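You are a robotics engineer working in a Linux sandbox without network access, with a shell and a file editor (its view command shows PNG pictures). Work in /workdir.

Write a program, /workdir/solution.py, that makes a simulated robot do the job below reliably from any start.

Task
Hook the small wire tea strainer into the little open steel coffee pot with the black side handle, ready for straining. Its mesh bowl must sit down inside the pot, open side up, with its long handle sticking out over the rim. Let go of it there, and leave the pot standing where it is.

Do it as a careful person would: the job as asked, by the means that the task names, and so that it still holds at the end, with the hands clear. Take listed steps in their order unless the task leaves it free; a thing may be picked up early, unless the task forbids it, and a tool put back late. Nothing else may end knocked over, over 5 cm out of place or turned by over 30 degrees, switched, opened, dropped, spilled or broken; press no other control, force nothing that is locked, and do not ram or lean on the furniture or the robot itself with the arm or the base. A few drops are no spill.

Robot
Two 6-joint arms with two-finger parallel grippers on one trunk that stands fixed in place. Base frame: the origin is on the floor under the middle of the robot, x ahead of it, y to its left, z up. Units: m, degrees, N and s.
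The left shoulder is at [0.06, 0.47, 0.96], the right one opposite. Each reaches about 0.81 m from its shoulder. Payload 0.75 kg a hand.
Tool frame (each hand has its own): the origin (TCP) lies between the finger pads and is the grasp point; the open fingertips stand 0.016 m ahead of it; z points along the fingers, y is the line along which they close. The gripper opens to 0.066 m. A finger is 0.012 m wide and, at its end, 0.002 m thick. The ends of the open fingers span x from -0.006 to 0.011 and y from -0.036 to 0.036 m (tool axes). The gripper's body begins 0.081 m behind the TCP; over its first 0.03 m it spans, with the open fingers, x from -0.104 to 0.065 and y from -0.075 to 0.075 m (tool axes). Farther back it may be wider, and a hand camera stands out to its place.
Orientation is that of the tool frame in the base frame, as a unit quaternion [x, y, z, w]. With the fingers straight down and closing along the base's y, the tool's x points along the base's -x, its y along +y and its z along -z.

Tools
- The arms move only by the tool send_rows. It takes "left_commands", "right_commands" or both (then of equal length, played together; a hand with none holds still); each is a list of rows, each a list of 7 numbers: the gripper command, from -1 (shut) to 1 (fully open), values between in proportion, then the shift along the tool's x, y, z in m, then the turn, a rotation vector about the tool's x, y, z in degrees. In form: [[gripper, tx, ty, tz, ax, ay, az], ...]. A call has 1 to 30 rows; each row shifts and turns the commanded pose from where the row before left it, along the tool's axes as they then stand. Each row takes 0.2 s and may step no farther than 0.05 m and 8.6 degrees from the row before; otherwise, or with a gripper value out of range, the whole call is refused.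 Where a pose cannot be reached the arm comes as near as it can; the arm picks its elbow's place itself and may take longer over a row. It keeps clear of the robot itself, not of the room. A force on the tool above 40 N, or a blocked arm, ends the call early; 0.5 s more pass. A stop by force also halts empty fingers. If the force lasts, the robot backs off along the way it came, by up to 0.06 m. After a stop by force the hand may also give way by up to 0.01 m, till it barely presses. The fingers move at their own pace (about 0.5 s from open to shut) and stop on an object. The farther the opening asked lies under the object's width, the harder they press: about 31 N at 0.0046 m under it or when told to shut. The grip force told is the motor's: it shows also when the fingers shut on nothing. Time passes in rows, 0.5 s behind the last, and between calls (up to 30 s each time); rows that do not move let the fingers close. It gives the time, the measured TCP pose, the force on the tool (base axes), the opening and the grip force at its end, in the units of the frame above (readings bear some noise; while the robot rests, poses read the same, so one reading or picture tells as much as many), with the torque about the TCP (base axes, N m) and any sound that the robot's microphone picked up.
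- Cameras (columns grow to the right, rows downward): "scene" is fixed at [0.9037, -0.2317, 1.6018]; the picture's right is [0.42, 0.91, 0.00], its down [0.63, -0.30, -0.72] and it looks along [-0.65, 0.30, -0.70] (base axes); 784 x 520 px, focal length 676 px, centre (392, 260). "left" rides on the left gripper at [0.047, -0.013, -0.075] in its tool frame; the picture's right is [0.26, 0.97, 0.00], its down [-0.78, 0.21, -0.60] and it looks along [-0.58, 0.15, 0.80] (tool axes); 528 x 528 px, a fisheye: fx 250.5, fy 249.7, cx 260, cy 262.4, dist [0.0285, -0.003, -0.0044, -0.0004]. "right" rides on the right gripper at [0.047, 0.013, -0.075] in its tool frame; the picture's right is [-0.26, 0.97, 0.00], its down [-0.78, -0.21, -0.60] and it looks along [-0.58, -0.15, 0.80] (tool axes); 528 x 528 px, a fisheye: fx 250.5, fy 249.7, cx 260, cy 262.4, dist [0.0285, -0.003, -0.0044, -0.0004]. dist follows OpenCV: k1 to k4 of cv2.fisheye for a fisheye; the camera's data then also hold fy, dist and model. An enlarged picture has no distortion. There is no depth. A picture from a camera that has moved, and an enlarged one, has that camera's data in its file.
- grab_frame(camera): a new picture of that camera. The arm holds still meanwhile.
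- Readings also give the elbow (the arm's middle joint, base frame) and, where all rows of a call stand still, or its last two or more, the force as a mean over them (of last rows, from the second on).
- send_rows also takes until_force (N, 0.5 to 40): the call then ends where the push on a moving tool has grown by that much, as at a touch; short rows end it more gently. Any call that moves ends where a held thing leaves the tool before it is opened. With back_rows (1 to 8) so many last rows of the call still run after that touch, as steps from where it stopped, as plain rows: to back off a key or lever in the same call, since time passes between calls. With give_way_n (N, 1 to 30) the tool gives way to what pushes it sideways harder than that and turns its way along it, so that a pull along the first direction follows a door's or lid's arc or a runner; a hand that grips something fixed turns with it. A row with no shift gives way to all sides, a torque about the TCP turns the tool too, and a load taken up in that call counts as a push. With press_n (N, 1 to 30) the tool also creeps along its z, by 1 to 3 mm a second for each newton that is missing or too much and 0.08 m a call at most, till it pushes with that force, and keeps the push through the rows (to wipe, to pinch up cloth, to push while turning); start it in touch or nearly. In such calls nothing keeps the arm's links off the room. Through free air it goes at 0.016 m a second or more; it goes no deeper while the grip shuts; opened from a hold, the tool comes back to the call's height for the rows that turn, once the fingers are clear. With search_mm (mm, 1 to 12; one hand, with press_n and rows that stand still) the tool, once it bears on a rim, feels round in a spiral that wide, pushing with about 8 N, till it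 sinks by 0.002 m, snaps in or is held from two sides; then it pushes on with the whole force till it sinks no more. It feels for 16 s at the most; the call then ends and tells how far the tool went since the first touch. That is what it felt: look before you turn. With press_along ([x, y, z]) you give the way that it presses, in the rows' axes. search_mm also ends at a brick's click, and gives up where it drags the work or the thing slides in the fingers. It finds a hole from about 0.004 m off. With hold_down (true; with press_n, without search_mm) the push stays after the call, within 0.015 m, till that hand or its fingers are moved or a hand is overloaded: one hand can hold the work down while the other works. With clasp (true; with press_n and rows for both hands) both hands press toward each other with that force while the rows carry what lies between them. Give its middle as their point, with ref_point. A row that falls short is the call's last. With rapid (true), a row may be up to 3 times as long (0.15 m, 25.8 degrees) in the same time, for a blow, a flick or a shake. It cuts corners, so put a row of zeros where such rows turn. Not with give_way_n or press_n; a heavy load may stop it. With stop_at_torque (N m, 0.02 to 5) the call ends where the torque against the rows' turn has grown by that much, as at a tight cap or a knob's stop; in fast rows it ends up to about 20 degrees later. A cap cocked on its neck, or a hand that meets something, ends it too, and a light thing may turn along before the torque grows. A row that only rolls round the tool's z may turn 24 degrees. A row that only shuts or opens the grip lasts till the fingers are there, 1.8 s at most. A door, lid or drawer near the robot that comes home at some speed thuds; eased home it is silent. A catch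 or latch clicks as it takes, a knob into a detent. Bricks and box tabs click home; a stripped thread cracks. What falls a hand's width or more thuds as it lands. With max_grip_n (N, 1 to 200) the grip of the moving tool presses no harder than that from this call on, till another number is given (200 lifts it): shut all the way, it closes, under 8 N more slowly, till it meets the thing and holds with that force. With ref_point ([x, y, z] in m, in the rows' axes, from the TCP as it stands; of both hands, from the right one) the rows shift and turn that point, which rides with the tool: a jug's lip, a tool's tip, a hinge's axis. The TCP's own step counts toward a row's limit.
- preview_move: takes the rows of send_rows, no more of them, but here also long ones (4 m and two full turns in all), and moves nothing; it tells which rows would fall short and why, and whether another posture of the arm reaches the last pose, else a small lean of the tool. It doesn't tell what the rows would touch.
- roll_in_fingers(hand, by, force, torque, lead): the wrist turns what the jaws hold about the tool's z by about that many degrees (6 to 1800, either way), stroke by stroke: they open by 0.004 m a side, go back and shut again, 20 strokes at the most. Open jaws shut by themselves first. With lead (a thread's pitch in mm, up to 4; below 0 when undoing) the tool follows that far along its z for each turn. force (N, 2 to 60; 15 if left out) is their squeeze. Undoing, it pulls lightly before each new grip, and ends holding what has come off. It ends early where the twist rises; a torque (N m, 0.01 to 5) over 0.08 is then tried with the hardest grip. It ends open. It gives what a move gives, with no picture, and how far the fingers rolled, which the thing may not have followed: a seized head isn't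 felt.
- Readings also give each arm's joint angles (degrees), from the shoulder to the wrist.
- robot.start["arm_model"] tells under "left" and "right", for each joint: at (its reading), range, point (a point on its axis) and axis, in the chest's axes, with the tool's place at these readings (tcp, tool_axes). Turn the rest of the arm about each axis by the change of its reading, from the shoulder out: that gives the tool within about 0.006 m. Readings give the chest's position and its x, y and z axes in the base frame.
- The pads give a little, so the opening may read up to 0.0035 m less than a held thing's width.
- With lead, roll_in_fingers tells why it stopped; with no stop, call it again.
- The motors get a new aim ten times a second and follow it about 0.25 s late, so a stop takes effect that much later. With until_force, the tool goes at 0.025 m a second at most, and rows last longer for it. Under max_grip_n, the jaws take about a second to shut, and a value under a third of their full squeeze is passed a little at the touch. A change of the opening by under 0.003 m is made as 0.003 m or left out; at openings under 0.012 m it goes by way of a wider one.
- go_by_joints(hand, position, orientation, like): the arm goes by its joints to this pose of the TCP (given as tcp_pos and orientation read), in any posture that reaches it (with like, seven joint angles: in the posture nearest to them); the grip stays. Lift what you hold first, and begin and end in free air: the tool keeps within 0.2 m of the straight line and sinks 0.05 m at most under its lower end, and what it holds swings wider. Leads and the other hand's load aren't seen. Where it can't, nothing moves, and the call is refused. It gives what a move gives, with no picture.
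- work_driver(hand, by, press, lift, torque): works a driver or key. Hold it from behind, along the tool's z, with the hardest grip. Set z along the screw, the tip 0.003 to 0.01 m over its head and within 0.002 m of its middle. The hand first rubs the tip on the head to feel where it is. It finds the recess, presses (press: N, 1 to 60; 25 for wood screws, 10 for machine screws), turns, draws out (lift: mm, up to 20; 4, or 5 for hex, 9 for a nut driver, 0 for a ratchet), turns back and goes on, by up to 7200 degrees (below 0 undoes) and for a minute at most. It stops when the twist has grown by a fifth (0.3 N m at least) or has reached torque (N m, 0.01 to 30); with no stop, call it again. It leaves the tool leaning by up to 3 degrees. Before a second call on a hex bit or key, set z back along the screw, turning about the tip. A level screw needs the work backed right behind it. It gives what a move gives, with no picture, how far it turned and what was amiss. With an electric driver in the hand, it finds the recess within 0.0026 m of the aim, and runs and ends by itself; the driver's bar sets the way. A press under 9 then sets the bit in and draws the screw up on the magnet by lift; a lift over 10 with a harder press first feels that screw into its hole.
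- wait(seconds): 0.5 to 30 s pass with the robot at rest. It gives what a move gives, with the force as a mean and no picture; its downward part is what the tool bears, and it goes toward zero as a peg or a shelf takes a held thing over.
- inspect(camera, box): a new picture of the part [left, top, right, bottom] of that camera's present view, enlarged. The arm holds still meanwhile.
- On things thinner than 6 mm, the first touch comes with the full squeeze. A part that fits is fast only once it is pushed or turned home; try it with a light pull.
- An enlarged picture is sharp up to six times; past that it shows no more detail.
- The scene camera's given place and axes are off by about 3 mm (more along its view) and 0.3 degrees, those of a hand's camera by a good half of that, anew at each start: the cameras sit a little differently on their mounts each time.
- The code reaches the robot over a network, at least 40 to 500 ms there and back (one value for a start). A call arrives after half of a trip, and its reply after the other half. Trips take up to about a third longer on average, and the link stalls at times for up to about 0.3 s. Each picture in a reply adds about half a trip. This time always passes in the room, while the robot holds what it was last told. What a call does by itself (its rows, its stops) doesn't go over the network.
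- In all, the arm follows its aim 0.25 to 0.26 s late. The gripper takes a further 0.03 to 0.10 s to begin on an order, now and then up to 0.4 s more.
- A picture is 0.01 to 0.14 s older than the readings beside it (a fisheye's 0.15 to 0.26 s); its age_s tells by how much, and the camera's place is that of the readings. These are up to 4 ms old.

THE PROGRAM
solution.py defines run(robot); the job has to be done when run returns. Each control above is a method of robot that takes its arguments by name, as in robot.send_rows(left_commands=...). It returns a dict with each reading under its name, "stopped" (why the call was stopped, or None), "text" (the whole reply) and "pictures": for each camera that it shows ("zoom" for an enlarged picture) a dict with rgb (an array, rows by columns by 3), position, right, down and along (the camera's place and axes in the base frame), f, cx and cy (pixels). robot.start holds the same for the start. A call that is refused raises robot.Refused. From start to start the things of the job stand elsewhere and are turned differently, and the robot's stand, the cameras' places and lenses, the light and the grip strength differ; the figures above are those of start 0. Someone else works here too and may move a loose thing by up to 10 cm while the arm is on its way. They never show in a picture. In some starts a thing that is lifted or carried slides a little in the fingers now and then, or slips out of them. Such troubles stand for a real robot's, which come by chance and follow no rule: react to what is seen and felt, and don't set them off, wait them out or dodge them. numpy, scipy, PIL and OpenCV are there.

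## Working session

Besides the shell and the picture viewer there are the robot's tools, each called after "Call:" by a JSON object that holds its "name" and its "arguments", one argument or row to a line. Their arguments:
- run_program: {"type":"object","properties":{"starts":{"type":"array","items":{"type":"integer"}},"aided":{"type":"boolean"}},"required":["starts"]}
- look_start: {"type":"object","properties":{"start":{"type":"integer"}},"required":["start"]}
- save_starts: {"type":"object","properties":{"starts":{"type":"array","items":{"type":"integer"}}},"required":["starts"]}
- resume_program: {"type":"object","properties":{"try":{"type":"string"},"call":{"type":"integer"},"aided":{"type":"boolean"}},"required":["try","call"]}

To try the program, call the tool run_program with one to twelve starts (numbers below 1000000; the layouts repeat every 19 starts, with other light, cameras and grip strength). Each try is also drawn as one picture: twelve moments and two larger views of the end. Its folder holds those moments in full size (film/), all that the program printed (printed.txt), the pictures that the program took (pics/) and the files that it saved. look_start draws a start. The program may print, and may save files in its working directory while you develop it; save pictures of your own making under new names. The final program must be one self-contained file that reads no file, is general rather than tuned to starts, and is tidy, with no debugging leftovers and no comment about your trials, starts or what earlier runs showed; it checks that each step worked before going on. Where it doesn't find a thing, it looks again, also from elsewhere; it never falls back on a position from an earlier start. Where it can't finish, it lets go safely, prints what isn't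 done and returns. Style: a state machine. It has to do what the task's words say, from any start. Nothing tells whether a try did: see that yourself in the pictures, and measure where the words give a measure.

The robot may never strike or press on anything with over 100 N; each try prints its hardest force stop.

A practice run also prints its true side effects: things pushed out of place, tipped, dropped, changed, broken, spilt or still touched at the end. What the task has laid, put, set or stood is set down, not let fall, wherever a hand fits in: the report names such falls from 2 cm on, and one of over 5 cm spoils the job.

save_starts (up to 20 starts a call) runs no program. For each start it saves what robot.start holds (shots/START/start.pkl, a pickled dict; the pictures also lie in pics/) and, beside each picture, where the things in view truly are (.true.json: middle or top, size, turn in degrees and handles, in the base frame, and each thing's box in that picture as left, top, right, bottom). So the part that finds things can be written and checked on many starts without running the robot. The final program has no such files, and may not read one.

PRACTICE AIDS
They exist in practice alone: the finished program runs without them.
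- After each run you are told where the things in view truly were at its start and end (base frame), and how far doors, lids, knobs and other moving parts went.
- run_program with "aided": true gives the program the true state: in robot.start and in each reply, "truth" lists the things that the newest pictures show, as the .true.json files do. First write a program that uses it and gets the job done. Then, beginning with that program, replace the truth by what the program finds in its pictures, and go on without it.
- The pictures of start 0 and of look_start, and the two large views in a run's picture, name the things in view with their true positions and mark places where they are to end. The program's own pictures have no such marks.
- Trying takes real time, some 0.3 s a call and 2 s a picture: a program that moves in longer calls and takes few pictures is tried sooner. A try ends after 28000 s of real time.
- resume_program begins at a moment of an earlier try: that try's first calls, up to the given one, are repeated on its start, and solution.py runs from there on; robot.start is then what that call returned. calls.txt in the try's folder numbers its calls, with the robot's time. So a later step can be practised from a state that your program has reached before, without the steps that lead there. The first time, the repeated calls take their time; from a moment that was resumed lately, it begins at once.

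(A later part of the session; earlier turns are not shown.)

```bash
cd /workdir && ls dev runs | head -80 && sed -n 1,420p dev/sol.py
```

```text
dev:
__pycache__
common.py
dbg.py
draw.py
drops.py
exp2.py
exp3.py
exp_base.py
kin.py
meas.py
mont.py
polar.py
reach.py
rect.py
sol.py
sol_v1.py
sweep.py
t1.py
t2.py
t3.py
t4.py
t5.py
t6.py
vision.py

runs:
002_start0
003_start1
003_start11
003_start14
003_start18
003_start5
003_start9
004_start1
005_start1
006_start1
006_start12
006_start20
006_start22
006_start24
006_start3
006_start31
006_start39
006_start5
006_start50
007_start115
007_start134
007_start153
007_start20
007_start39
007_start58
007_start77
007_start96
008_start0
008_start9
009_start1
009_start20
010_start0
010_start11
010_start14
010_start9
011_start1002
011_start1003
011_start1004
011_start1005
011_start1006
011_start1007
011_start1008
011_start1009
011_start1010
011_start1011
011_start1012
011_start1013
012_start2002
012_start2003
012_start2005
012_start2007
012_start2008
013_start1004
"""Hooks the wire tea strainer into the little coffee pot.

Both things are found by fitting wire models to the edges in enlarged pictures.  One hand takes the
strainer by its handle, guided by its own camera; the other hand stays aside and lends its camera, so that
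strainer and pot are seen from several sides while the bowl is lowered in.  A strainer that lies badly for
this is first turned, brought nearer or stood up again.

Lengths are metres, angles radians unless named otherwise, poses 4 x 4 matrices in the base frame.
"""
from collections import namedtuple
from contextlib import suppress
from itertools import combinations, product, takewhile

import cv2
import numpy as np
from numpy.linalg import inv, norm
from scipy.ndimage import gaussian_filter1d
from scipy.optimize import least_squares
from scipy.spatial.transform import Rotation

X, Y, UP = np.eye(3)
DEGREE = np.pi / 180
ROUND = np.arange(0, 360, 10) * DEGREE

COUNTER = 0.88
WORK_AREA = np.array([[0.32, -0.36], [0.76, 0.50]])

# Each thing's origin is the middle of its rim, with x along its handle and z out of its opening.
BOWL_RADIUS, FOOT_RADIUS, BOWL_DEPTH, WIRE = 0.0362, 0.0322, 0.049, 0.0019
HANDLE_LENGTH = 0.158
POT_RADIUS, POT_HEIGHT = 0.0396, 0.0645
POT_GRIP, POT_GRIP_RADIUS = np.array([[0.059, 0.0, 0.011], [0.099, 0.0, 0.024]]), 0.015

UPPER_ARM, FOREARM, ELBOW_SET, HAND_LENGTH = np.hypot(0.3, 0.06), 0.3, np.arctan2(0.06, 0.3), 0.2
HAND_POINTS = np.array([[x, side * y, z] for x in (-0.008, 0.011) for side in (-1, 1)
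                        for y, z in ((0.01, 0.016), (0.036, 0.016), (0.055, -0.02), (0.07, -0.05))]
                       + [[x, y, -0.081] for x in np.linspace(-0.104, 0.065, 5) for y in np.linspace(-0.075, 0.075, 5)])

# Where the left hand waits and watches the counter from: x, y, z, and yaw and lean in degrees.
POSTS = [(0.36, 0.34, 1.23, 128, 50), (0.28, 0.27, 1.23, 145, 50), (0.34, 0.46, 1.14, 125, 60)]


# ---------------------------------------------------------------------------------------------- poses

def turn(vector):
    return Rotation.from_rotvec(vector).as_matrix()


def unit(v):
    return v / (norm(v, axis=-1, keepdims=True) + 1e-12)


def pose(position=(0, 0, 0), rotation=np.eye(3)):
    T = np.eye(4)
    T[:3, :3], T[:3, 3] = rotation, position
    return T


def apply(T, points):
    """The points in the frame of one pose, or of each of a stack of poses."""
    return points @ np.swapaxes(T[..., :3, :3], -1, -2) + T[..., None, :3, 3]


def raised(T, height):
    return pose(height * UP) @ T


def nudged(T, step):
    """T shifted by step[:3] and turned about its own origin by step[3:], in base axes."""
    return pose(T[:3, 3] + step[:3], turn(step[3:]) @ T[:3, :3])


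def difference(A, B):
    """The step that nudges A onto B."""
    return np.r_[B[:3, 3] - A[:3, 3], Rotation.from_matrix(B[:3, :3] @ A[:3, :3].T).as_rotvec()]


def spun(T, angles):
    """T turned about the vertical through its origin by each of the angles."""
    return np.array([nudged(T, np.r_[0, 0, 0, angle * UP]) for angle in angles])


def tumbled(T, pivot):
    """T tipped about the pivot towards every side, by up to a right angle."""
    angles = np.arange(-88, 89, 8) * DEGREE
    return [pose(pivot, turn([a, b, 0])) @ pose(-pivot) @ T for a, b in product(angles, angles) if np.hypot(a, b) < np.pi / 2]


def tipped(up):
    """The least rotation that makes this direction point up."""
    return Rotation.align_vectors([UP], [unit(np.array(up, float))])[0].as_matrix()


def yaw_of(T):
    return np.arctan2(T[..., 1, 0], T[..., 0, 0])


def tilt_of(T):
    return np.arccos(np.clip(T[2, 2], -1, 1))


def gap(A, B):
    """How far apart two poses are over the counter."""
    return norm(A[..., :2, 3] - B[..., :2, 3], axis=-1)


def pointing(yaw, lean):
    """Tool axes with level jaws, the wrist leaning over from the vertical towards the yaw."""
    return turn(yaw * UP) @ turn(lean * Y) @ np.diag([1.0, -1.0, -1.0])


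def camera_pose(picture):
    axes = np.array([picture["right"], picture["down"], picture["along"]], float).T
    return pose(picture["position"], Rotation.from_matrix(axes).as_matrix())


# --------------------------------------------------------------------------------------------- shapes

def ring(radius, z, thick, count):
    a = np.linspace(0, 2 * np.pi, count, endpoint=False)
    return np.c_[radius * np.cos(a), radius * np.sin(a), z + 0 * a, -np.sin(a), np.cos(a), 0 * a, thick + 0 * a]


def rod(start, end, thick, count):
    start, end = np.array(start, float), np.array(end, float)
    along = (np.arange(count)[:, None] + 0.5) / count
    return np.c_[start + along * (end - start), np.tile([*unit(end - start), thick], (count, 1))]


def half_width(along):
    """Half the distance between the handle's two wires."""
    return np.interp(along, [0.038, 0.145, HANDLE_LENGTH], [0.0119, 0.008, 0])


def wire_loop():
    return np.vstack([rod([a, side * half_width(a), 0], [b, side * half_width(b), 0], 0.0014, count)
                      for side in (-1, 1) for a, b, count in ((0.038, 0.145, 30), (0.145, HANDLE_LENGTH, 6))])


class Shape:
    """A thing as sampled wires (place, direction, half thickness) round an open, opaque cup."""

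    def __init__(self, name, cup, rings, handle):
        self.name, self.cup = name, cup
        rows = np.vstack([rings, handle])
        self.points, self.tangents, self.thick = rows[:, :3], rows[:, 3:6], rows[:, 6]
        self.round = np.arange(len(rows)) < len(rings)

    def hides(self, eye, points):
        """Which of the points lie behind the cup's wall as seen from the eye, all in the thing's frame."""
        radius, depth = self.cup
        d = unit(eye - points)
        a, b = (d[:, :2] ** 2).sum(1) + 1e-9, (points[:, :2] * d[:, :2]).sum(1)
        root = b * b - a * ((points[:, :2] ** 2).sum(1) - radius ** 2)
        t = (-b + np.array([[-1], [1]]) * np.sqrt(np.maximum(root, 0))) / a
        z = points[:, 2] + t * d[:, 2]
        return ((root > 0) & (t > 0.008) & (z < -0.002) & (z > -depth)).any(0)


class Fingers:
    """Two wedges that thicken outwards from their tips."""

    def __init__(self, opening):
        self.opening = opening

    def hides(self, eye, points):
        """Which of the points lie behind a finger as seen from the eye, all in the tool's frame."""
        t = (np.array([[-0.007], [0.0], [0.007]]) - eye[0]) / (points[:, 0] - eye[0] + 1e-9)
        hits = eye + t[..., None] * (points - eye)
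        out, back = np.abs(hits[..., 1]) - self.opening / 2, 0.017 - hits[..., 2]
        return ((t > 0) & (t < 1) & (back > 0) & (back < 0.1) & (out > 0) & (out < 0.003 + 0.6 * back)).any(0)


STRAINER = Shape("strainer", (0.033, BOWL_DEPTH - 0.004),
                 np.vstack([ring(BOWL_RADIUS, 0, WIRE, 72), ring(FOOT_RADIUS, -BOWL_DEPTH, WIRE, 64)]), wire_loop())
POT = Shape("pot", (POT_RADIUS, POT_HEIGHT), ring(POT_RADIUS, 0, 0.0011, 96),
            np.vstack([rod([0.042, 0, -0.003], [0.057, 0, 0.009], 0.004, 4), rod(*POT_GRIP, POT_GRIP_RADIUS, 12)]))


def grounded(rotation, place=(0, 0)):
    """The strainer turned like this, just touching the counter."""
    return pose([*place, COUNTER + WIRE - (STRAINER.points @ rotation[2]).min()], rotation)


# The ways in which a thing can rest on the counter; the first is standing.
RESTS = {POT: [pose((COUNTER + POT_HEIGHT) * UP)],
         STRAINER: [grounded(tipped(up)) for up in (UP, (-0.2, 0.976, 0.08), (-0.2, -0.976, 0.08))]}


def settled(shape, T):
    """The nearest pose in which the thing rests on the counter."""
    rest = max(RESTS[shape], key=lambda each: each[2, :3] @ T[2, :3])
    return pose([*T[:2, 3], 0], turn((yaw_of(T) - yaw_of(rest)) * UP)) @ rest


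# How far each of the six freedoms of a pose may be off.
ON_COUNTER = np.array([0.02, 0.02, 0.0003, 0.2 * DEGREE, 0.2 * DEGREE, 6 * DEGREE])
UNMOVED = np.array([0.001, 0.001, 0.0003, 0.2 * DEGREE, 0.2 * DEGREE, 2 * DEGREE])
FREE = np.array([0.01] * 3 + [6 * DEGREE] * 3)
IN_GRIP = np.array([0.005] * 3 + [5 * DEGREE] * 3)
HAND_TRAVELLED = np.array([0.012] * 3 + [4 * DEGREE] * 3)
HAND_MOVED = np.array([0.005] * 3 + [1.5 * DEGREE] * 3)
HAND_STILL = np.array([0.002] * 3 + [0.3 * DEGREE] * 3)


# ------------------------------------------------------------------------------------------- pictures

class View:
    """A picture with its camera, and a field that tells which way the fine edges run."""

    def __init__(self, picture, correction=np.eye(4)):
        camera = correction @ camera_pose(picture)
        self.eye, self.axes = camera[:3, 3], camera[:3, :3].T
        self.f, self.centre = picture["f"], np.array([picture["cx"], picture["cy"]]) - 0.5
        self.rgb, self.blockers, self.fields = picture["rgb"], {}, {}
        light = np.log(self.rgb.astype(np.float32).mean(2) + 24)
        detail = cv2.GaussianBlur(light, (0, 0), 0.9) - cv2.GaussianBlur(light, (0, 0), 2.0)
        gx, gy = cv2.Scharr(detail, -1, 1, 0), cv2.Scharr(detail, -1, 0, 1)
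        power = cv2.GaussianBlur(gx * gx + gy * gy, (0, 0), 1.0)
        self.edges = np.dstack([gx * gx - gy * gy, 2 * gx * gy]) / (power + np.median(power) + 1e-6)[..., None]

    def field(self, blur):
        blur = round(2 ** (round(2 * np.log2(max(blur, 0.7))) / 2), 2)
        if blur not in self.fields:
            self.fields[blur] = cv2.GaussianBlur(self.edges, (0, 0), blur) - cv2.blur(self.edges, (101, 101))
        return self.fields[blur]

    def project(self, points):
        """Pixels of the points, and the pixels that a metre spans there."""
        c = (points - self.eye) @ self.axes.T
        scale = self.f / np.maximum(c[..., 2], 0.005)
        return c[..., :2] * scale[..., None] + self.centre, scale

    def scale(self, T):
        return self.f / norm(T[:3, 3] - self.eye)

    def inside(self, points):
        pixels = self.project(points)[0]
        return ((pixels > 2) & (pixels < np.array(self.rgb.shape[1::-1]) - 3)).all(-1)

    def visible(self, shape, T):
        points = apply(T, shape.points)
        seen = self.inside(points) & (norm(points - self.eye, axis=1) > 0.06)
        for blocker, U in {**self.blockers, shape: T}.items():
            local = apply(inv(U), np.vstack([self.eye, points]))
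            seen &= ~blocker.hides(local[0], local[1:])
        return seen

    def outline(self, shape, T, keep):
        """Pixels, normals in the picture and scales of the kept samples."""
        pixels, scale = self.project(apply(T, shape.points[keep]))
        run = unit(self.project(apply(T, shape.points[keep] + 1e-3 * shape.tangents[keep]))[0] - pixels)
        return pixels, run[..., ::-1] * [1, -1], scale

    def agreement(self, pixels, normals, thick, blur):
        """From -1 to 1: how well the edges run along both flanks of wires that are this many pixels thick."""
        total = 0
        for flank in (-0.9, 0.9):
            grid = (pixels + flank * thick[..., None] * normals).astype(np.float32)
            total = total + cv2.remap(self.field(blur), grid, None, cv2.INTER_LINEAR) / 2
        nx, ny = normals[..., 0], normals[..., 1]
        return total[..., 0] * (nx * nx - ny * ny) + total[..., 1] * 2 * nx * ny

    def scores(self, shape, poses, keep, blur):
        """The mean agreement of the kept samples for each of a stack of poses."""
        if keep.sum() < 4:
            return np.zeros(len(poses))
        blur, out = blur * self.scale(poses[len(poses) // 2]), []
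        for chunk in np.array_split(poses, len(poses) // 2000 + 1):
            pixels, normals, scale = self.outline(shape, chunk, keep)
            out.append(self.agreement(pixels, normals, shape.thick[keep] * scale, blur).mean(1))
        return np.concatenate(out)

    def quality(self, shape, T, part=True):
        """How well the part of the shape that shows lies on edges."""
        return float(self.scores(shape, T[None], self.visible(shape, T) & part, 0.0004)[0])

    def slide(self, shape, T, reach, part=True):
        """The best score and pose among shifts of the shape's outline across the picture."""
        keep, step = self.visible(shape, T) & part, max(0.0014, reach / 45)
        if keep.sum() < 12:
            return 0.0, T
        pixels, normals, scale = self.outline(shape, T, keep)
        line = np.arange(-int(reach / step), int(reach / step) + 1) * step
        shifts = np.stack(np.meshgrid(line, line), -1).reshape(-1, 2)
        shifts = shifts[norm(shifts, axis=1) <= reach] * self.scale(T)
        score = self.agreement(pixels + shifts[:, None], normals, shape.thick[keep] * scale, 0.6 * step * self.scale(T)).mean(1)
        ray = T[:3, 3] - self.eye
        found = ray + shifts[np.argmax(score)] @ self.axes[:2] / self.project(T[:3, 3])[1]
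        return score.max() * np.sqrt(keep.sum()), pose(self.eye, turn(np.cross(unit(ray), unit(found)))) @ pose(-self.eye) @ T

    def leverage(self, shape, T, keep):
        """How far each kept sample moves across its wire, as seen from here, when the pose is nudged."""
        points = apply(T, shape.points[keep])
        across = unit(np.cross(points - self.eye, shape.tangents[keep] @ T[:3, :3].T))
        across *= np.sign((across @ self.axes[:2].T * self.outline(shape, T, keep)[1]).sum(1))[:, None]
        return np.hstack([across, np.cross(points - T[:3, 3], across)])

    def refine(self, shape, T, spread, part=True):
        """Pull the shape onto the edges; spread tells how far each of the six freedoms may go."""
        total, stiff = np.zeros(6), np.diag(1 / spread ** 2)
        for width in (0.002, 0.0014, 0.001, 0.0007, 0.0006):
            keep = self.visible(shape, T) & part
            if keep.sum() < 12:
                break
            (pixels, normals, scale), J = self.outline(shape, T, keep), self.leverage(shape, T, keep)
            offsets = np.linspace(-3.5, 3.5, 43) * width
            probes = pixels[:, None] + (offsets * scale[:, None])[..., None] * normals[:, None]
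            fit = self.agreement(probes, normals[:, None], (shape.thick[keep] * scale)[:, None], 0.3 * width * np.median(scale))
            liking = np.exp(6 * gaussian_filter1d(fit, 1.2, axis=0))
            step = np.zeros(6)
            for _ in range(12):
                window = np.exp(-0.5 * ((offsets - (J @ step)[:, None]) / width) ** 2)
                share = window * liking / (window * (liking + 4)).sum(1, keepdims=True).clip(1e-9)
                weight = share.sum(1) / (3 * width) ** 2
                aim = (share @ offsets) / share.sum(1).clip(1e-9)
                step = np.linalg.solve(J.T @ (weight[:, None] * J) + stiff, J.T @ (weight * aim) - stiff @ total)
            T, total = nudged(T, step), total + step
        return T

    def locate(self, shape, guess, reach, spread):
        """The best quality and pose of a thing that is expected within reach of the guess."""
        guesses = [guess]
        if reach:
            swings = np.vstack([np.zeros(6), np.diag(spread)[3:] * 0.8, np.diag(spread)[3:] * -0.8])
            slid = sorted((self.slide(shape, nudged(guess, swing), reach) for swing in swings), key=first)
            guesses += [T for _, T in slid[-2:]]
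        fits = [self.refine(shape, T, spread) for T in guesses]
        return max(((self.quality(shape, T), T) for T in fits), key=first)

    def sharpness(self, shape, T):
        """The matrix that turns an error of a fitted pose into multiples of what this picture can tell."""
        keep = self.visible(shape, T)
        (pixels, normals, scale), J = self.outline(shape, T, keep), self.leverage(shape, T, keep)
        fit = self.agreement(pixels[None], normals, shape.thick[keep] * scale, 0.0004 * self.scale(T))[0].clip(0)
        weight = fit / ((2.5 / scale) ** 2 + (0.3 * shape.thick[keep]) ** 2)
        ray = np.r_[T[:3, 3] - self.eye, 0, 0, 0]
        floor = np.diag(np.array([0.0003] * 3 + [0.7 * DEGREE] * 3) ** 2) + 0.008 ** 2 * np.outer(ray, ray)
        return inv(np.linalg.cholesky(inv(J.T @ (weight[:, None] * J) + np.diag(0.1 / FREE ** 2)) + floor))

    def hunt(self, shape, rests, step=0.0025):
        """The poses at which the shape's rings fit best, if it lies on the counter in one of these ways."""
        found = []
        for rest in rests:
            grid = np.stack(np.meshgrid(*(np.arange(low, high, step) for low, high in WORK_AREA.T), [rest[2, 3]]), -1)
            places = grid[self.inside(grid)]
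            if len(places):
                poses = np.tile(rest, (len(places), 1, 1))
                poses[:, :3, 3] = places
                local_eye = apply(inv(pose(places.mean(0), rest[:3, :3])), self.eye)[0]
                keep = shape.round & ~shape.hides(local_eye, shape.points) & (np.arange(len(shape.points)) % 2 == 0)
                score = self.scores(shape, poses, keep, 0.5 * step) * np.sqrt(keep.sum())
                found += [(score[k], poses[k]) for k in np.argsort(score)[-200:]]
        return distinct(found, 0.02, 3)

    def complete(self, shape, T, spread):
        """From a pose that fits the rings, find the handle: the poorer of both parts' qualities, and the pose."""
        T = self.refine(shape, T, spread, shape.round)
        turned = T @ spun(np.eye(4), np.arange(0, 360, 1.0) * DEGREE)
        T = self.refine(shape, turned[np.argmax(self.scores(shape, turned, ~shape.round, 0.001))], spread)
        return min(self.quality(shape, T, shape.round), self.quality(shape, T, ~shape.round)), T


def first(pair):
    return pair[0]


def distinct(scored, spacing, count):
    """The best few of the scored poses that lie well apart."""
    best = []
    for _, T in sorted(scored, key=first, reverse=True):
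        if len(best) < count and all(gap(T, other) > spacing for other in best):
            best.append(T)
    return best


# ----------------------------------------------------------------------------------------------- arms

class Stopped(Exception):
    """A move ended before its end."""


class Arm:
    """One arm.  Its tool is commanded to `aim`, read at `read`, and truly stands at `read @ bias`."""

    def __init__(self, robot, side):
        self.robot, self.side, self.sign = robot, side, 1 if side == "left" else -1
        self.shoulder = np.array([0.06, 0.47 * self.sign, 0.96])
        self.bias, self.doubt, self.trim, self.grip, self.adrift = np.eye(4), HAND_TRAVELLED, np.zeros(7), 1.0, False
        self.take(robot.start)
        self.aim, self.mount = self.read, inv(self.read) @ camera_pose(robot.start["pictures"][side])
        self.posts = [pose([x, y * self.sign, z], pointing(yaw * DEGREE * self.sign, lean * DEGREE)) for x, y, z, yaw, lean in POSTS]

    @property
    def tool(self):
        return self.read @ self.bias

    def take(self, reply):
        rotation = Rotation.from_quat(reply[f"{self.side}_orientation"]).as_matrix()
        self.read, self.opening = pose(reply[f"{self.side}_tcp_pos"], rotation), reply[f"{self.side}_opening"]
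        if reply["stopped"]:
            self.aim, self.adrift = self.reading(self.joints(self.tool) + self.lead(self.tool, 0)), True
            raise Stopped(reply["stopped"])

    def wrist(self, tools):
        """The wrist's place from the shoulder, for one true tool pose or a stack."""
        T = tools @ inv(self.bias)
        return T[..., :3, 3] - HAND_LENGTH * T[..., :3, 2] - self.shoulder

    def joints(self, tools):
        """The seven joint readings in degrees, along the first axis, for one true tool pose or a stack."""
        wrist, R = self.wrist(tools), (tools @ inv(self.bias))[..., :3, :3]
        span = norm(wrist, axis=-1)
        bend = np.arccos(np.clip((span ** 2 - UPPER_ARM ** 2 - FOREARM ** 2) / (2 * UPPER_ARM * FOREARM), -1, 0.998))
        waist = np.arctan2(wrist[..., 1], wrist[..., 0])
        upper = np.arccos(wrist[..., 2] / span) - np.arctan2(FOREARM * np.sin(bend), UPPER_ARM + FOREARM * np.cos(bend))
        forearm = Rotation.from_euler("ZY", np.stack([waist, upper + bend], -1).reshape(-1, 2))
        M = forearm.inv().as_matrix().reshape(R.shape) @ R
        return np.degrees([-self.sign * waist, upper - ELBOW_SET, 0 * span, bend + ELBOW_SET,
                           -self.sign * np.arctan2(M[..., 1, 2], M[..., 0, 2]), np.arccos(np.clip(M[..., 2, 2], -1, 1)),
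```

```bash
cd /workdir && sed -n 420,760p dev/sol.py
```

```text
                           -self.sign * np.arctan2(M[..., 1, 2], M[..., 0, 2]), np.arccos(np.clip(M[..., 2, 2], -1, 1)),
                           -self.sign * np.arctan2(M[..., 2, 1], -M[..., 2, 0])])

    def reading(self, joints):
        """The tool pose that is read at these joint readings."""
        waist, shoulder, _, elbow, twist, bend, roll = np.radians(joints)
        upper = turn(-self.sign * waist * UP) @ turn((shoulder + ELBOW_SET) * Y)
        fore = upper @ turn((elbow - ELBOW_SET) * Y)
        R = fore @ turn(-self.sign * twist * UP) @ turn(bend * Y) @ turn(-self.sign * roll * UP)
        return pose(self.shoulder + UPPER_ARM * upper[:, 2] + FOREARM * fore[:, 2] + HAND_LENGTH * R[:, 2], R)

    def body(self, tool):
        """Points along the arm and round its hand."""
        waist, shoulder = np.radians(self.joints(tool)[:2])
        elbow = self.shoulder + UPPER_ARM * (turn(-self.sign * waist * UP) @ turn((shoulder + ELBOW_SET) * Y))[:, 2]
        corners = [self.shoulder, elbow, self.shoulder + self.wrist(tool), tool[:3, 3]]
        return np.vstack([*np.linspace(corners[:-1], corners[1:], 6), apply(tool, HAND_POINTS)])

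    def strain(self, tools):
        """0 for a pose with room to spare, 1 near a limit of the arm, infinite beyond."""
        span, q = norm(self.wrist(tools), axis=-1), self.joints(tools)
        near = np.array([(span - 0.52) / 0.08, (0.3 - span) / 0.08, (q[1] - 58) / 10, (np.abs(q[4]) - 70) / 60,
                         (35 - q[5]) / 25, (q[5] - 108) / 16, (np.abs(q[6]) - 110) / 55]).clip(0)
        return np.where(near.max(0) > 1, np.inf, (near ** 3).sum(0))

    def lead(self, tool, way):
        """How far each joint's command has to run ahead against friction and sag, if it moves that way (-1 to 1)."""
        reach = norm(self.wrist(tool)[:2])
        forward = np.array([0.16, 0.45 - 1.5 * reach, 0, -0.05, 0.2, 0.1, 0])
        backward = np.array([-0.17, -0.35 - 4.6 * reach, 0, -0.8, -0.16, -0.4, 0])
        return (forward + backward) / 2 + way * (forward - backward) / 2 + self.trim

    def send(self, aims):
        rows = []
        for aim in aims:
            step = difference(self.aim, aim)
            count = int(max(norm(step[:3]) / 0.045, norm(step[3:]) / (8 * DEGREE))) + 1
            for _ in range(count):
                axes = self.aim[:3, :3].T
                rows.append([self.grip, *(axes @ step[:3] / count), *np.degrees(axes @ step[3:] / count)])
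                self.aim = nudged(self.aim, step / count)
        for k in range(0, len(rows), 30):
            self.take(self.robot.send_rows(**{f"{self.side}_commands": np.array(rows[k:k + 30]).tolist()}))

    def follow(self, tools, pace):
        """Lead the tool along straight lines through the poses, by about `pace` a row."""
        aims, reached, way = [], self.joints(self.tool), np.zeros(7)
        for start, end in zip([self.tool] + tools, tools):
            step = difference(start, end)
            count = int(max(norm(step[:3]), 0.2 * norm(step[3:])) / pace) + 1
            for k in range(count):
                tool = nudged(start, step * (k + 1) / count)
                joints = self.joints(tool)
                moves = np.abs(joints - reached) > 0.08
                way, reached = np.where(moves, np.sign(joints - reached), way), np.where(moves, joints, reached)
                aims.append(self.reading(joints + self.lead(tool, way)))
        self.doubt = HAND_MOVED
        self.send(aims + [aims[-1]] * 2 + [self.reading(joints + self.lead(tool, 0))])
        self.trim = np.clip(self.trim + 0.4 * (joints - self.joints(self.tool)), -1, 1)
        if self.adrift:
            self.travel(tool)

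    def travel(self, tool):
        """A move through free air by the joints.  It also settles what the aim is after a stop."""
        joints, self.trim, self.adrift, self.doubt = self.joints(tool), np.zeros(7), False, HAND_TRAVELLED
        aim = self.reading(joints + self.lead(tool, 0))
        try:
            reply = self.robot.go_by_joints(hand=self.side, position=aim[:3, 3].tolist(), like=joints.tolist(),
                                            orientation=Rotation.from_matrix(aim[:3, :3]).as_quat().tolist())
        except self.robot.Refused:
            return self.follow([tool], 0.02)
        self.aim = aim
        self.take(reply)

    def set_grip(self, grip):
        self.grip = grip
        self.send([self.aim] * 5)


# ----------------------------------------------------------------------------------------------- eyes

Sighting = namedtuple("Sighting", "arm shape pose sharpness ray")


def sighting(arm, view, shape, T):
    return Sighting(arm, shape, T, view.sharpness(shape, T), unit(T[:3, 3] - view.eye))


def crossed(sightings, shape):
    """Whether the thing was seen from two clearly different sides."""
    rays = [seen.ray for seen in sightings if seen.shape is shape]
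    return any(a @ b < np.cos(30 * DEGREE) for a, b in combinations(rays, 2))


class Eyes:
    """Keeps track of where the things are.  A camera is named by its arm, the fixed one by None."""

    def __init__(self, robot, arms):
        self.robot, self.arms = robot, arms
        self.where, self.doubt, self.freedom = {}, {}, {}
        self.holder, self.held = None, None

    def place(self, shape):
        """Where the thing is expected now."""
        if shape is STRAINER and self.holder:
            self.where[shape] = self.holder.tool @ self.held
        return self.where[shape]

    def expect(self, shape, T, freedom):
        """Note that a thing lies loose at about this pose."""
        self.where[shape] = settled(shape, T) if freedom is ON_COUNTER else T
        self.doubt[shape] = self.freedom[shape] = freedom

    def view(self, arm, points, margin):
        """An enlarged picture of the points and a margin round them; None if they are out of sight."""
        whole = self.robot.start["pictures"][arm.side if arm else "scene"]
        c = apply(inv(arm.tool @ arm.mount if arm else camera_pose(whole)), points)
        off_axis = np.arctan2(norm(c[:, :2], axis=1), c[:, 2]).clip(0, 1.4)
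        pixels = unit(c[:, :2]) * (off_axis if arm else np.tan(off_axis))[:, None] * whole["f"] + [whole["cx"], whole["cy"]]
        size = np.array(whole["rgb"].shape[1::-1])
        if ((pixels < 0) | (pixels > size)).any(1).mean() > 0.8:
            return None
        pad = margin * whole["f"] / np.median(norm(c, axis=1))
        low, high = np.maximum(pixels.min(0) - pad, 0), np.minimum(pixels.max(0) + pad, size)
        half = size / 2 * np.clip(((high - low) / size).max(), 1 / 6, 0.7)
        middle = np.clip((low + high) / 2, half, size - half)
        box = [int(edge) for edge in (*(middle - half), *(middle + half))]
        picture = self.robot.inspect(camera=arm.side if arm else "scene", box=box)["pictures"]["zoom"]
        if arm:
            arm.read = camera_pose(picture) @ inv(arm.mount)
        view = View(picture, arm.tool @ inv(arm.read) if arm else np.eye(4))
        view.blockers = {shape: self.place(shape) for shape in self.where}
        view.blockers.update({Fingers(each.opening): each.tool for each in self.arms})
        return view

    def sight(self, arm, reaches):
        """In one picture of one camera, look for each thing within its reach of where it is expected."""
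        parts = [apply(self.place(shape), shape.points[shape.points[:, 0] < 0.1]) for shape in reaches]
        view, sightings = self.view(arm, np.vstack(parts), 0.7 * max(reaches.values()) + 0.006), []
        for shape, reach in reaches.items() if view else ():
            quality, T = view.locate(shape, self.place(shape), reach, FREE)
            if min(quality, view.quality(shape, T, shape.round)) > 0.28 and view.visible(shape, T).sum() > 50:
                view.blockers[shape] = T
                sightings.append(sighting(arm, view, shape, T))
        return sightings

    def measure(self, reaches, cameras):
        """Look at the things with as many of the cameras as it takes; returns what was seen."""
        sightings = []
        for arm in cameras:
            if not all(crossed(sightings, shape) for shape in reaches):
                sightings += self.sight(arm, reaches)
        self.fuse(sightings)
        return sightings

    def fuse(self, sightings):
        """Move the things and the hands so that they fit the sightings best."""
        before = {**{shape: self.place(shape) for shape in self.where}, **{arm: arm.tool for arm in self.arms}}
        doubt = {**self.doubt, **{arm: arm.doubt for arm in self.arms}}

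        def placed(steps):
            return {key: nudged(T, step) for (key, T), step in zip(before.items(), steps.reshape(-1, 6))}

        def misfits(steps):
            now = placed(steps)
            expected = {**before, STRAINER: now[self.holder] @ self.held} if self.holder else before
            out = [difference(expected[key], now[key]) / doubt[key] for key in now]
            for seen in sightings:
                shift = before[seen.arm] @ inv(now[seen.arm]) if seen.arm else np.eye(4)
                out.append(seen.sharpness @ difference(seen.pose, shift @ now[seen.shape]))
            return np.concatenate(out)

        after = placed(least_squares(misfits, np.zeros(6 * len(before)), loss="soft_l1", f_scale=2, x_scale=0.01).x)
        self.where = {shape: after[shape] for shape in self.where}
        for arm in self.arms:
            arm.bias = inv(arm.read) @ after[arm]
        if self.holder:
            self.held = inv(self.holder.tool) @ self.where[STRAINER]

    def adopt(self, seen):
        """Take over what one camera shows of a loose thing."""
        self.doubt[seen.shape] = self.freedom[seen.shape]
        self.fuse([seen])
        self.doubt[seen.shape] = UNMOVED

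    def confirm(self, shape, arm):
        """Whether the camera shows a loose thing about where it is expected."""
        sightings = self.sight(arm, {shape: 0.012})
        for seen in sightings:
            self.adopt(seen)
        return bool(sightings)

    def take_bearings(self, arm, shapes):
        """Learn from one of the things how a resting hand's camera truly points."""
        for shape in shapes if arm.doubt is HAND_TRAVELLED else ():
            sightings = self.sight(arm, {shape: 0.16 * norm(self.place(shape)[:3, 3] - arm.tool[:3, 3])})
            if sightings:
                self.fuse(sightings)
                arm.doubt = HAND_STILL
                return

    def recognise(self, arm, shape, view, hints, spread):
        """Check hints at the thing's rings, in a second picture aimed at each; the sighting, or None."""
        for T in hints:
            T = view.refine(shape, T, spread, shape.round)
            if view.quality(shape, T, shape.round) > 0.3:
                close = self.view(arm, T[None, :3, 3], shape.points[:, 0].max()) or view
                quality, T = close.complete(shape, T, spread)
                if quality > 0.25 and (close.visible(shape, T) & ~shape.round).sum() > 8:
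                    return sighting(arm, close, shape, T)
        return None

    def search(self, shape, arm, place, rests):
        """Whether the camera shows the thing resting on the counter near the place."""
        view = self.view(arm, place[None], 0.13)
        rests = [raised(rest, height) for rest in rests for height in ((-0.025, 0, 0.025) if arm else (0,))]
        seen = view and self.recognise(arm, shape, view, view.hunt(shape, rests), FREE if arm else ON_COUNTER)
        if seen:
            self.expect(shape, seen.pose, ON_COUNTER)
            self.adopt(seen)
        return bool(seen)

    def scan(self, cameras, T, pivot):
        """The strainer's pose, if a camera shows it tipped any way about the pivot from this pose."""
        for arm in cameras:
            view = self.view(arm, pivot[None], 0.13)
            slid = [view.slide(STRAINER, guess, 0.04, STRAINER.round) for guess in tumbled(T, pivot)] if view else []
            seen = self.recognise(arm, STRAINER, view, distinct(slid, 0.006, 5), FREE)
            if seen:
                return seen.pose
        return None

    def find_again(self, shape, cameras):
        """Whether a loose thing is still where it was, or has been moved or has fallen near there."""
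        last, standing = self.place(shape), RESTS[shape][:1]
        if any(self.confirm(shape, arm) for arm in cameras):
            return True
        if shape is STRAINER and gap(last, self.place(POT)) < 0.12:
            T = self.scan(cameras[:2], raised(self.place(POT), 0.01), self.place(POT)[:3, 3])
            if T is not None and gap(T, self.place(POT)) < 0.06:
                self.expect(shape, T, FREE)
                return True
        place, lying = np.r_[last[:2, 3], COUNTER + 0.04], [T for rest in RESTS[shape][1:2] for T in spun(rest, ROUND)]
        return any(self.search(shape, arm, place, rests) for arm in cameras for rests in (standing, lying) if rests)

    def find(self, shape, cameras):
        """Whether a loose thing is found: near its last place, where the whole picture hints at it, or anywhere."""
        if shape in self.where and self.find_again(shape, cameras):
            return True
        standing = RESTS[shape][:1]
        hints = View(self.robot.grab_frame(camera="scene")["pictures"]["scene"]).hunt(shape, standing)
        tiles = [np.array([x, y, COUNTER]) for x in (0.44, 0.64) for y in np.arange(-0.26, 0.5, 0.17)]
        looks = [(None, T[:3, 3]) for T in hints] + list(product(cameras, tiles))
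        return any(self.search(shape, arm, place, standing) for arm, place in looks)

    def find_held(self, cameras):
        """Whether the strainer is seen at the hand that took it, even if it has swung in the fingers."""
        if self.measure({STRAINER: 0.025}, cameras):
            return True
        T = self.scan(cameras[:2], self.place(STRAINER), self.holder.tool[:3, 3])
        if T is not None:
            self.held = inv(self.holder.tool) @ T
        return T is not None and bool(self.measure({STRAINER: 0.04}, cameras))

    def post(self, arm):
        """The first of the arm's posts at which it does not hide the things from the fixed camera."""
        eye = camera_pose(self.robot.start["pictures"]["scene"])[:3, 3]
        rays = unit(np.vstack([apply(self.place(shape), shape.points[::12]) for shape in self.where]) - eye)
        room = [norm(np.cross(arm.body(T)[:, None] - eye, rays), axis=-1).min() for T in arm.posts]
        return arm.posts[np.argmax(np.minimum(room, 0.08))]


# ------------------------------------------------------------------------------------------- planning

Grasp = namedtuple("Grasp", "tool width cost")  # The tool's pose in the strainer's frame.
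Goals = namedtuple("Goals", "poses costs in_pot")  # The costs are those of what is left to do from there.
Plan = namedtuple("Plan", "arm grasp goal in_pot")

# Across both wires of the handle; on the bowl's wall; and flat on the handle, for a strainer on its side.
HANDLE_GRASPS = [Grasp(pose([along, 0, -0.001], pointing(0, lean * DEGREE)), 2 * half_width(along) + 0.0015,
                       ((along - 0.1) / 0.05) ** 2 + ((lean - 36) / 30) ** 2)
                 for along in (0.09, 0.1, 0.11, 0.12, 0.13) for lean in (18, 24, 30, 36, 42, 47)]
WALL_GRASPS = [Grasp(pose(turn(azimuth * UP) @ [BOWL_RADIUS, 0, -0.002], pointing(azimuth + side * np.pi / 2, lean * DEGREE)),
                     0.006, 0.3 + ((lean - 25) / 40) ** 2)
               for azimuth in np.arange(60, 301, 15) * DEGREE for side in (-1, 1) for lean in (15, 25, 35, 45)]
FLAT_GRASPS = [Grasp(pose([0.065, side * 0.006, 0], tipped(-side * Y) @ pointing(0, lean * DEGREE)), 0.002, ((lean - 20) / 40) ** 2)
               for side in (-1, 1) for lean in (-10, 0, 10, 20, 30)]

# Let go while it leans like this on its foot, the strainer rocks upright by itself.
LEANING = [tipped((0.25, side * 0.35, 0.9)) for side in (-1, 1)]

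STRAINER_POINTS = STRAINER.points[::6]
POT_TOPS = [(np.zeros(3), POT_RADIUS)] + [(place + POT_GRIP_RADIUS * UP, POT_GRIP_RADIUS) for place in np.linspace(*POT_GRIP, 3)]
HOVER = 0.02  # The gap under the strainer while it is carried.


def headroom(pot, points, margin=0.018):
    """How far the points, along the last axis but one, stay above the counter and the pot."""
    floor = COUNTER
    for top, radius in POT_TOPS:
        top = apply(pot, top)[0]
        floor = np.maximum(floor, np.where(norm(points[..., :2] - top[:2], axis=-1) < radius + margin, top[2], 0))
    return (points[..., 2] - floor).min(-1)


def effort(arm, tools, pot, lift):
    """The cost of tool poses that have to be reached from, or left for, a place that much higher."""
    cost = arm.strain(tools) + arm.strain(raised(tools, lift))
    return np.where(headroom(pot, apply(tools, HAND_POINTS)) > 0.012, cost, np.inf)


def swing(starts, ends):
    """The cost of turning the held strainer."""
    angle = np.arccos(np.clip(((starts[..., :3, :3] * ends[..., :3, :3]).sum((-1, -2)) - 1) / 2, -1, 1))
    return np.where(angle < 140 * DEGREE, 0.1 * angle ** 2, np.inf)


def route(start, goal, hold, pot):
    """Tool poses that carry the strainer from over the start to over the goal, clear of the pot."""
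    step = difference(start, goal)
    stations = np.array([nudged(start, share * step) for share in np.linspace(0, 1, 9)])
    points = apply(stations, np.vstack([STRAINER_POINTS, apply(hold, HAND_POINTS)]))
    lowest = np.pad(stations[:, 2, 3] - headroom(pot, points, 0.03), 1, "edge")
    heights = np.max([lowest[:-2], lowest[1:-1], lowest[2:]], 0) + HOVER
    stations[:, 2, 3] = np.maximum(heights, min(start[2, 3], heights[-1]))
    return stations @ hold


def seats(pot):
    """The strainer's poses in the pot, its handle well away from the pot's."""
    return Goals(spun(pot, np.arange(50, 311, 5) * DEGREE), 0, True)


def spots(strainer, pot, home, rotation, cost):
    """Poses on the counter, turned any way: where the strainer is, and between its home and the pot."""
    way = home[:2, 3] - pot[:2, 3]
    places = [strainer[:2, 3]] + [pot[:2, 3] + far * unit(way) for far in np.arange(max(norm(way), 0.15), 0.1, -0.04)]
    poses = np.concatenate([spun(grounded(rotation, place), ROUND) for place in places])
    free = headroom(pot, apply(poses, STRAINER_POINTS), 0.025) > -0.001
    return Goals(poses, np.where(free, cost + 2 * gap(poses, strainer), np.inf), False)
```

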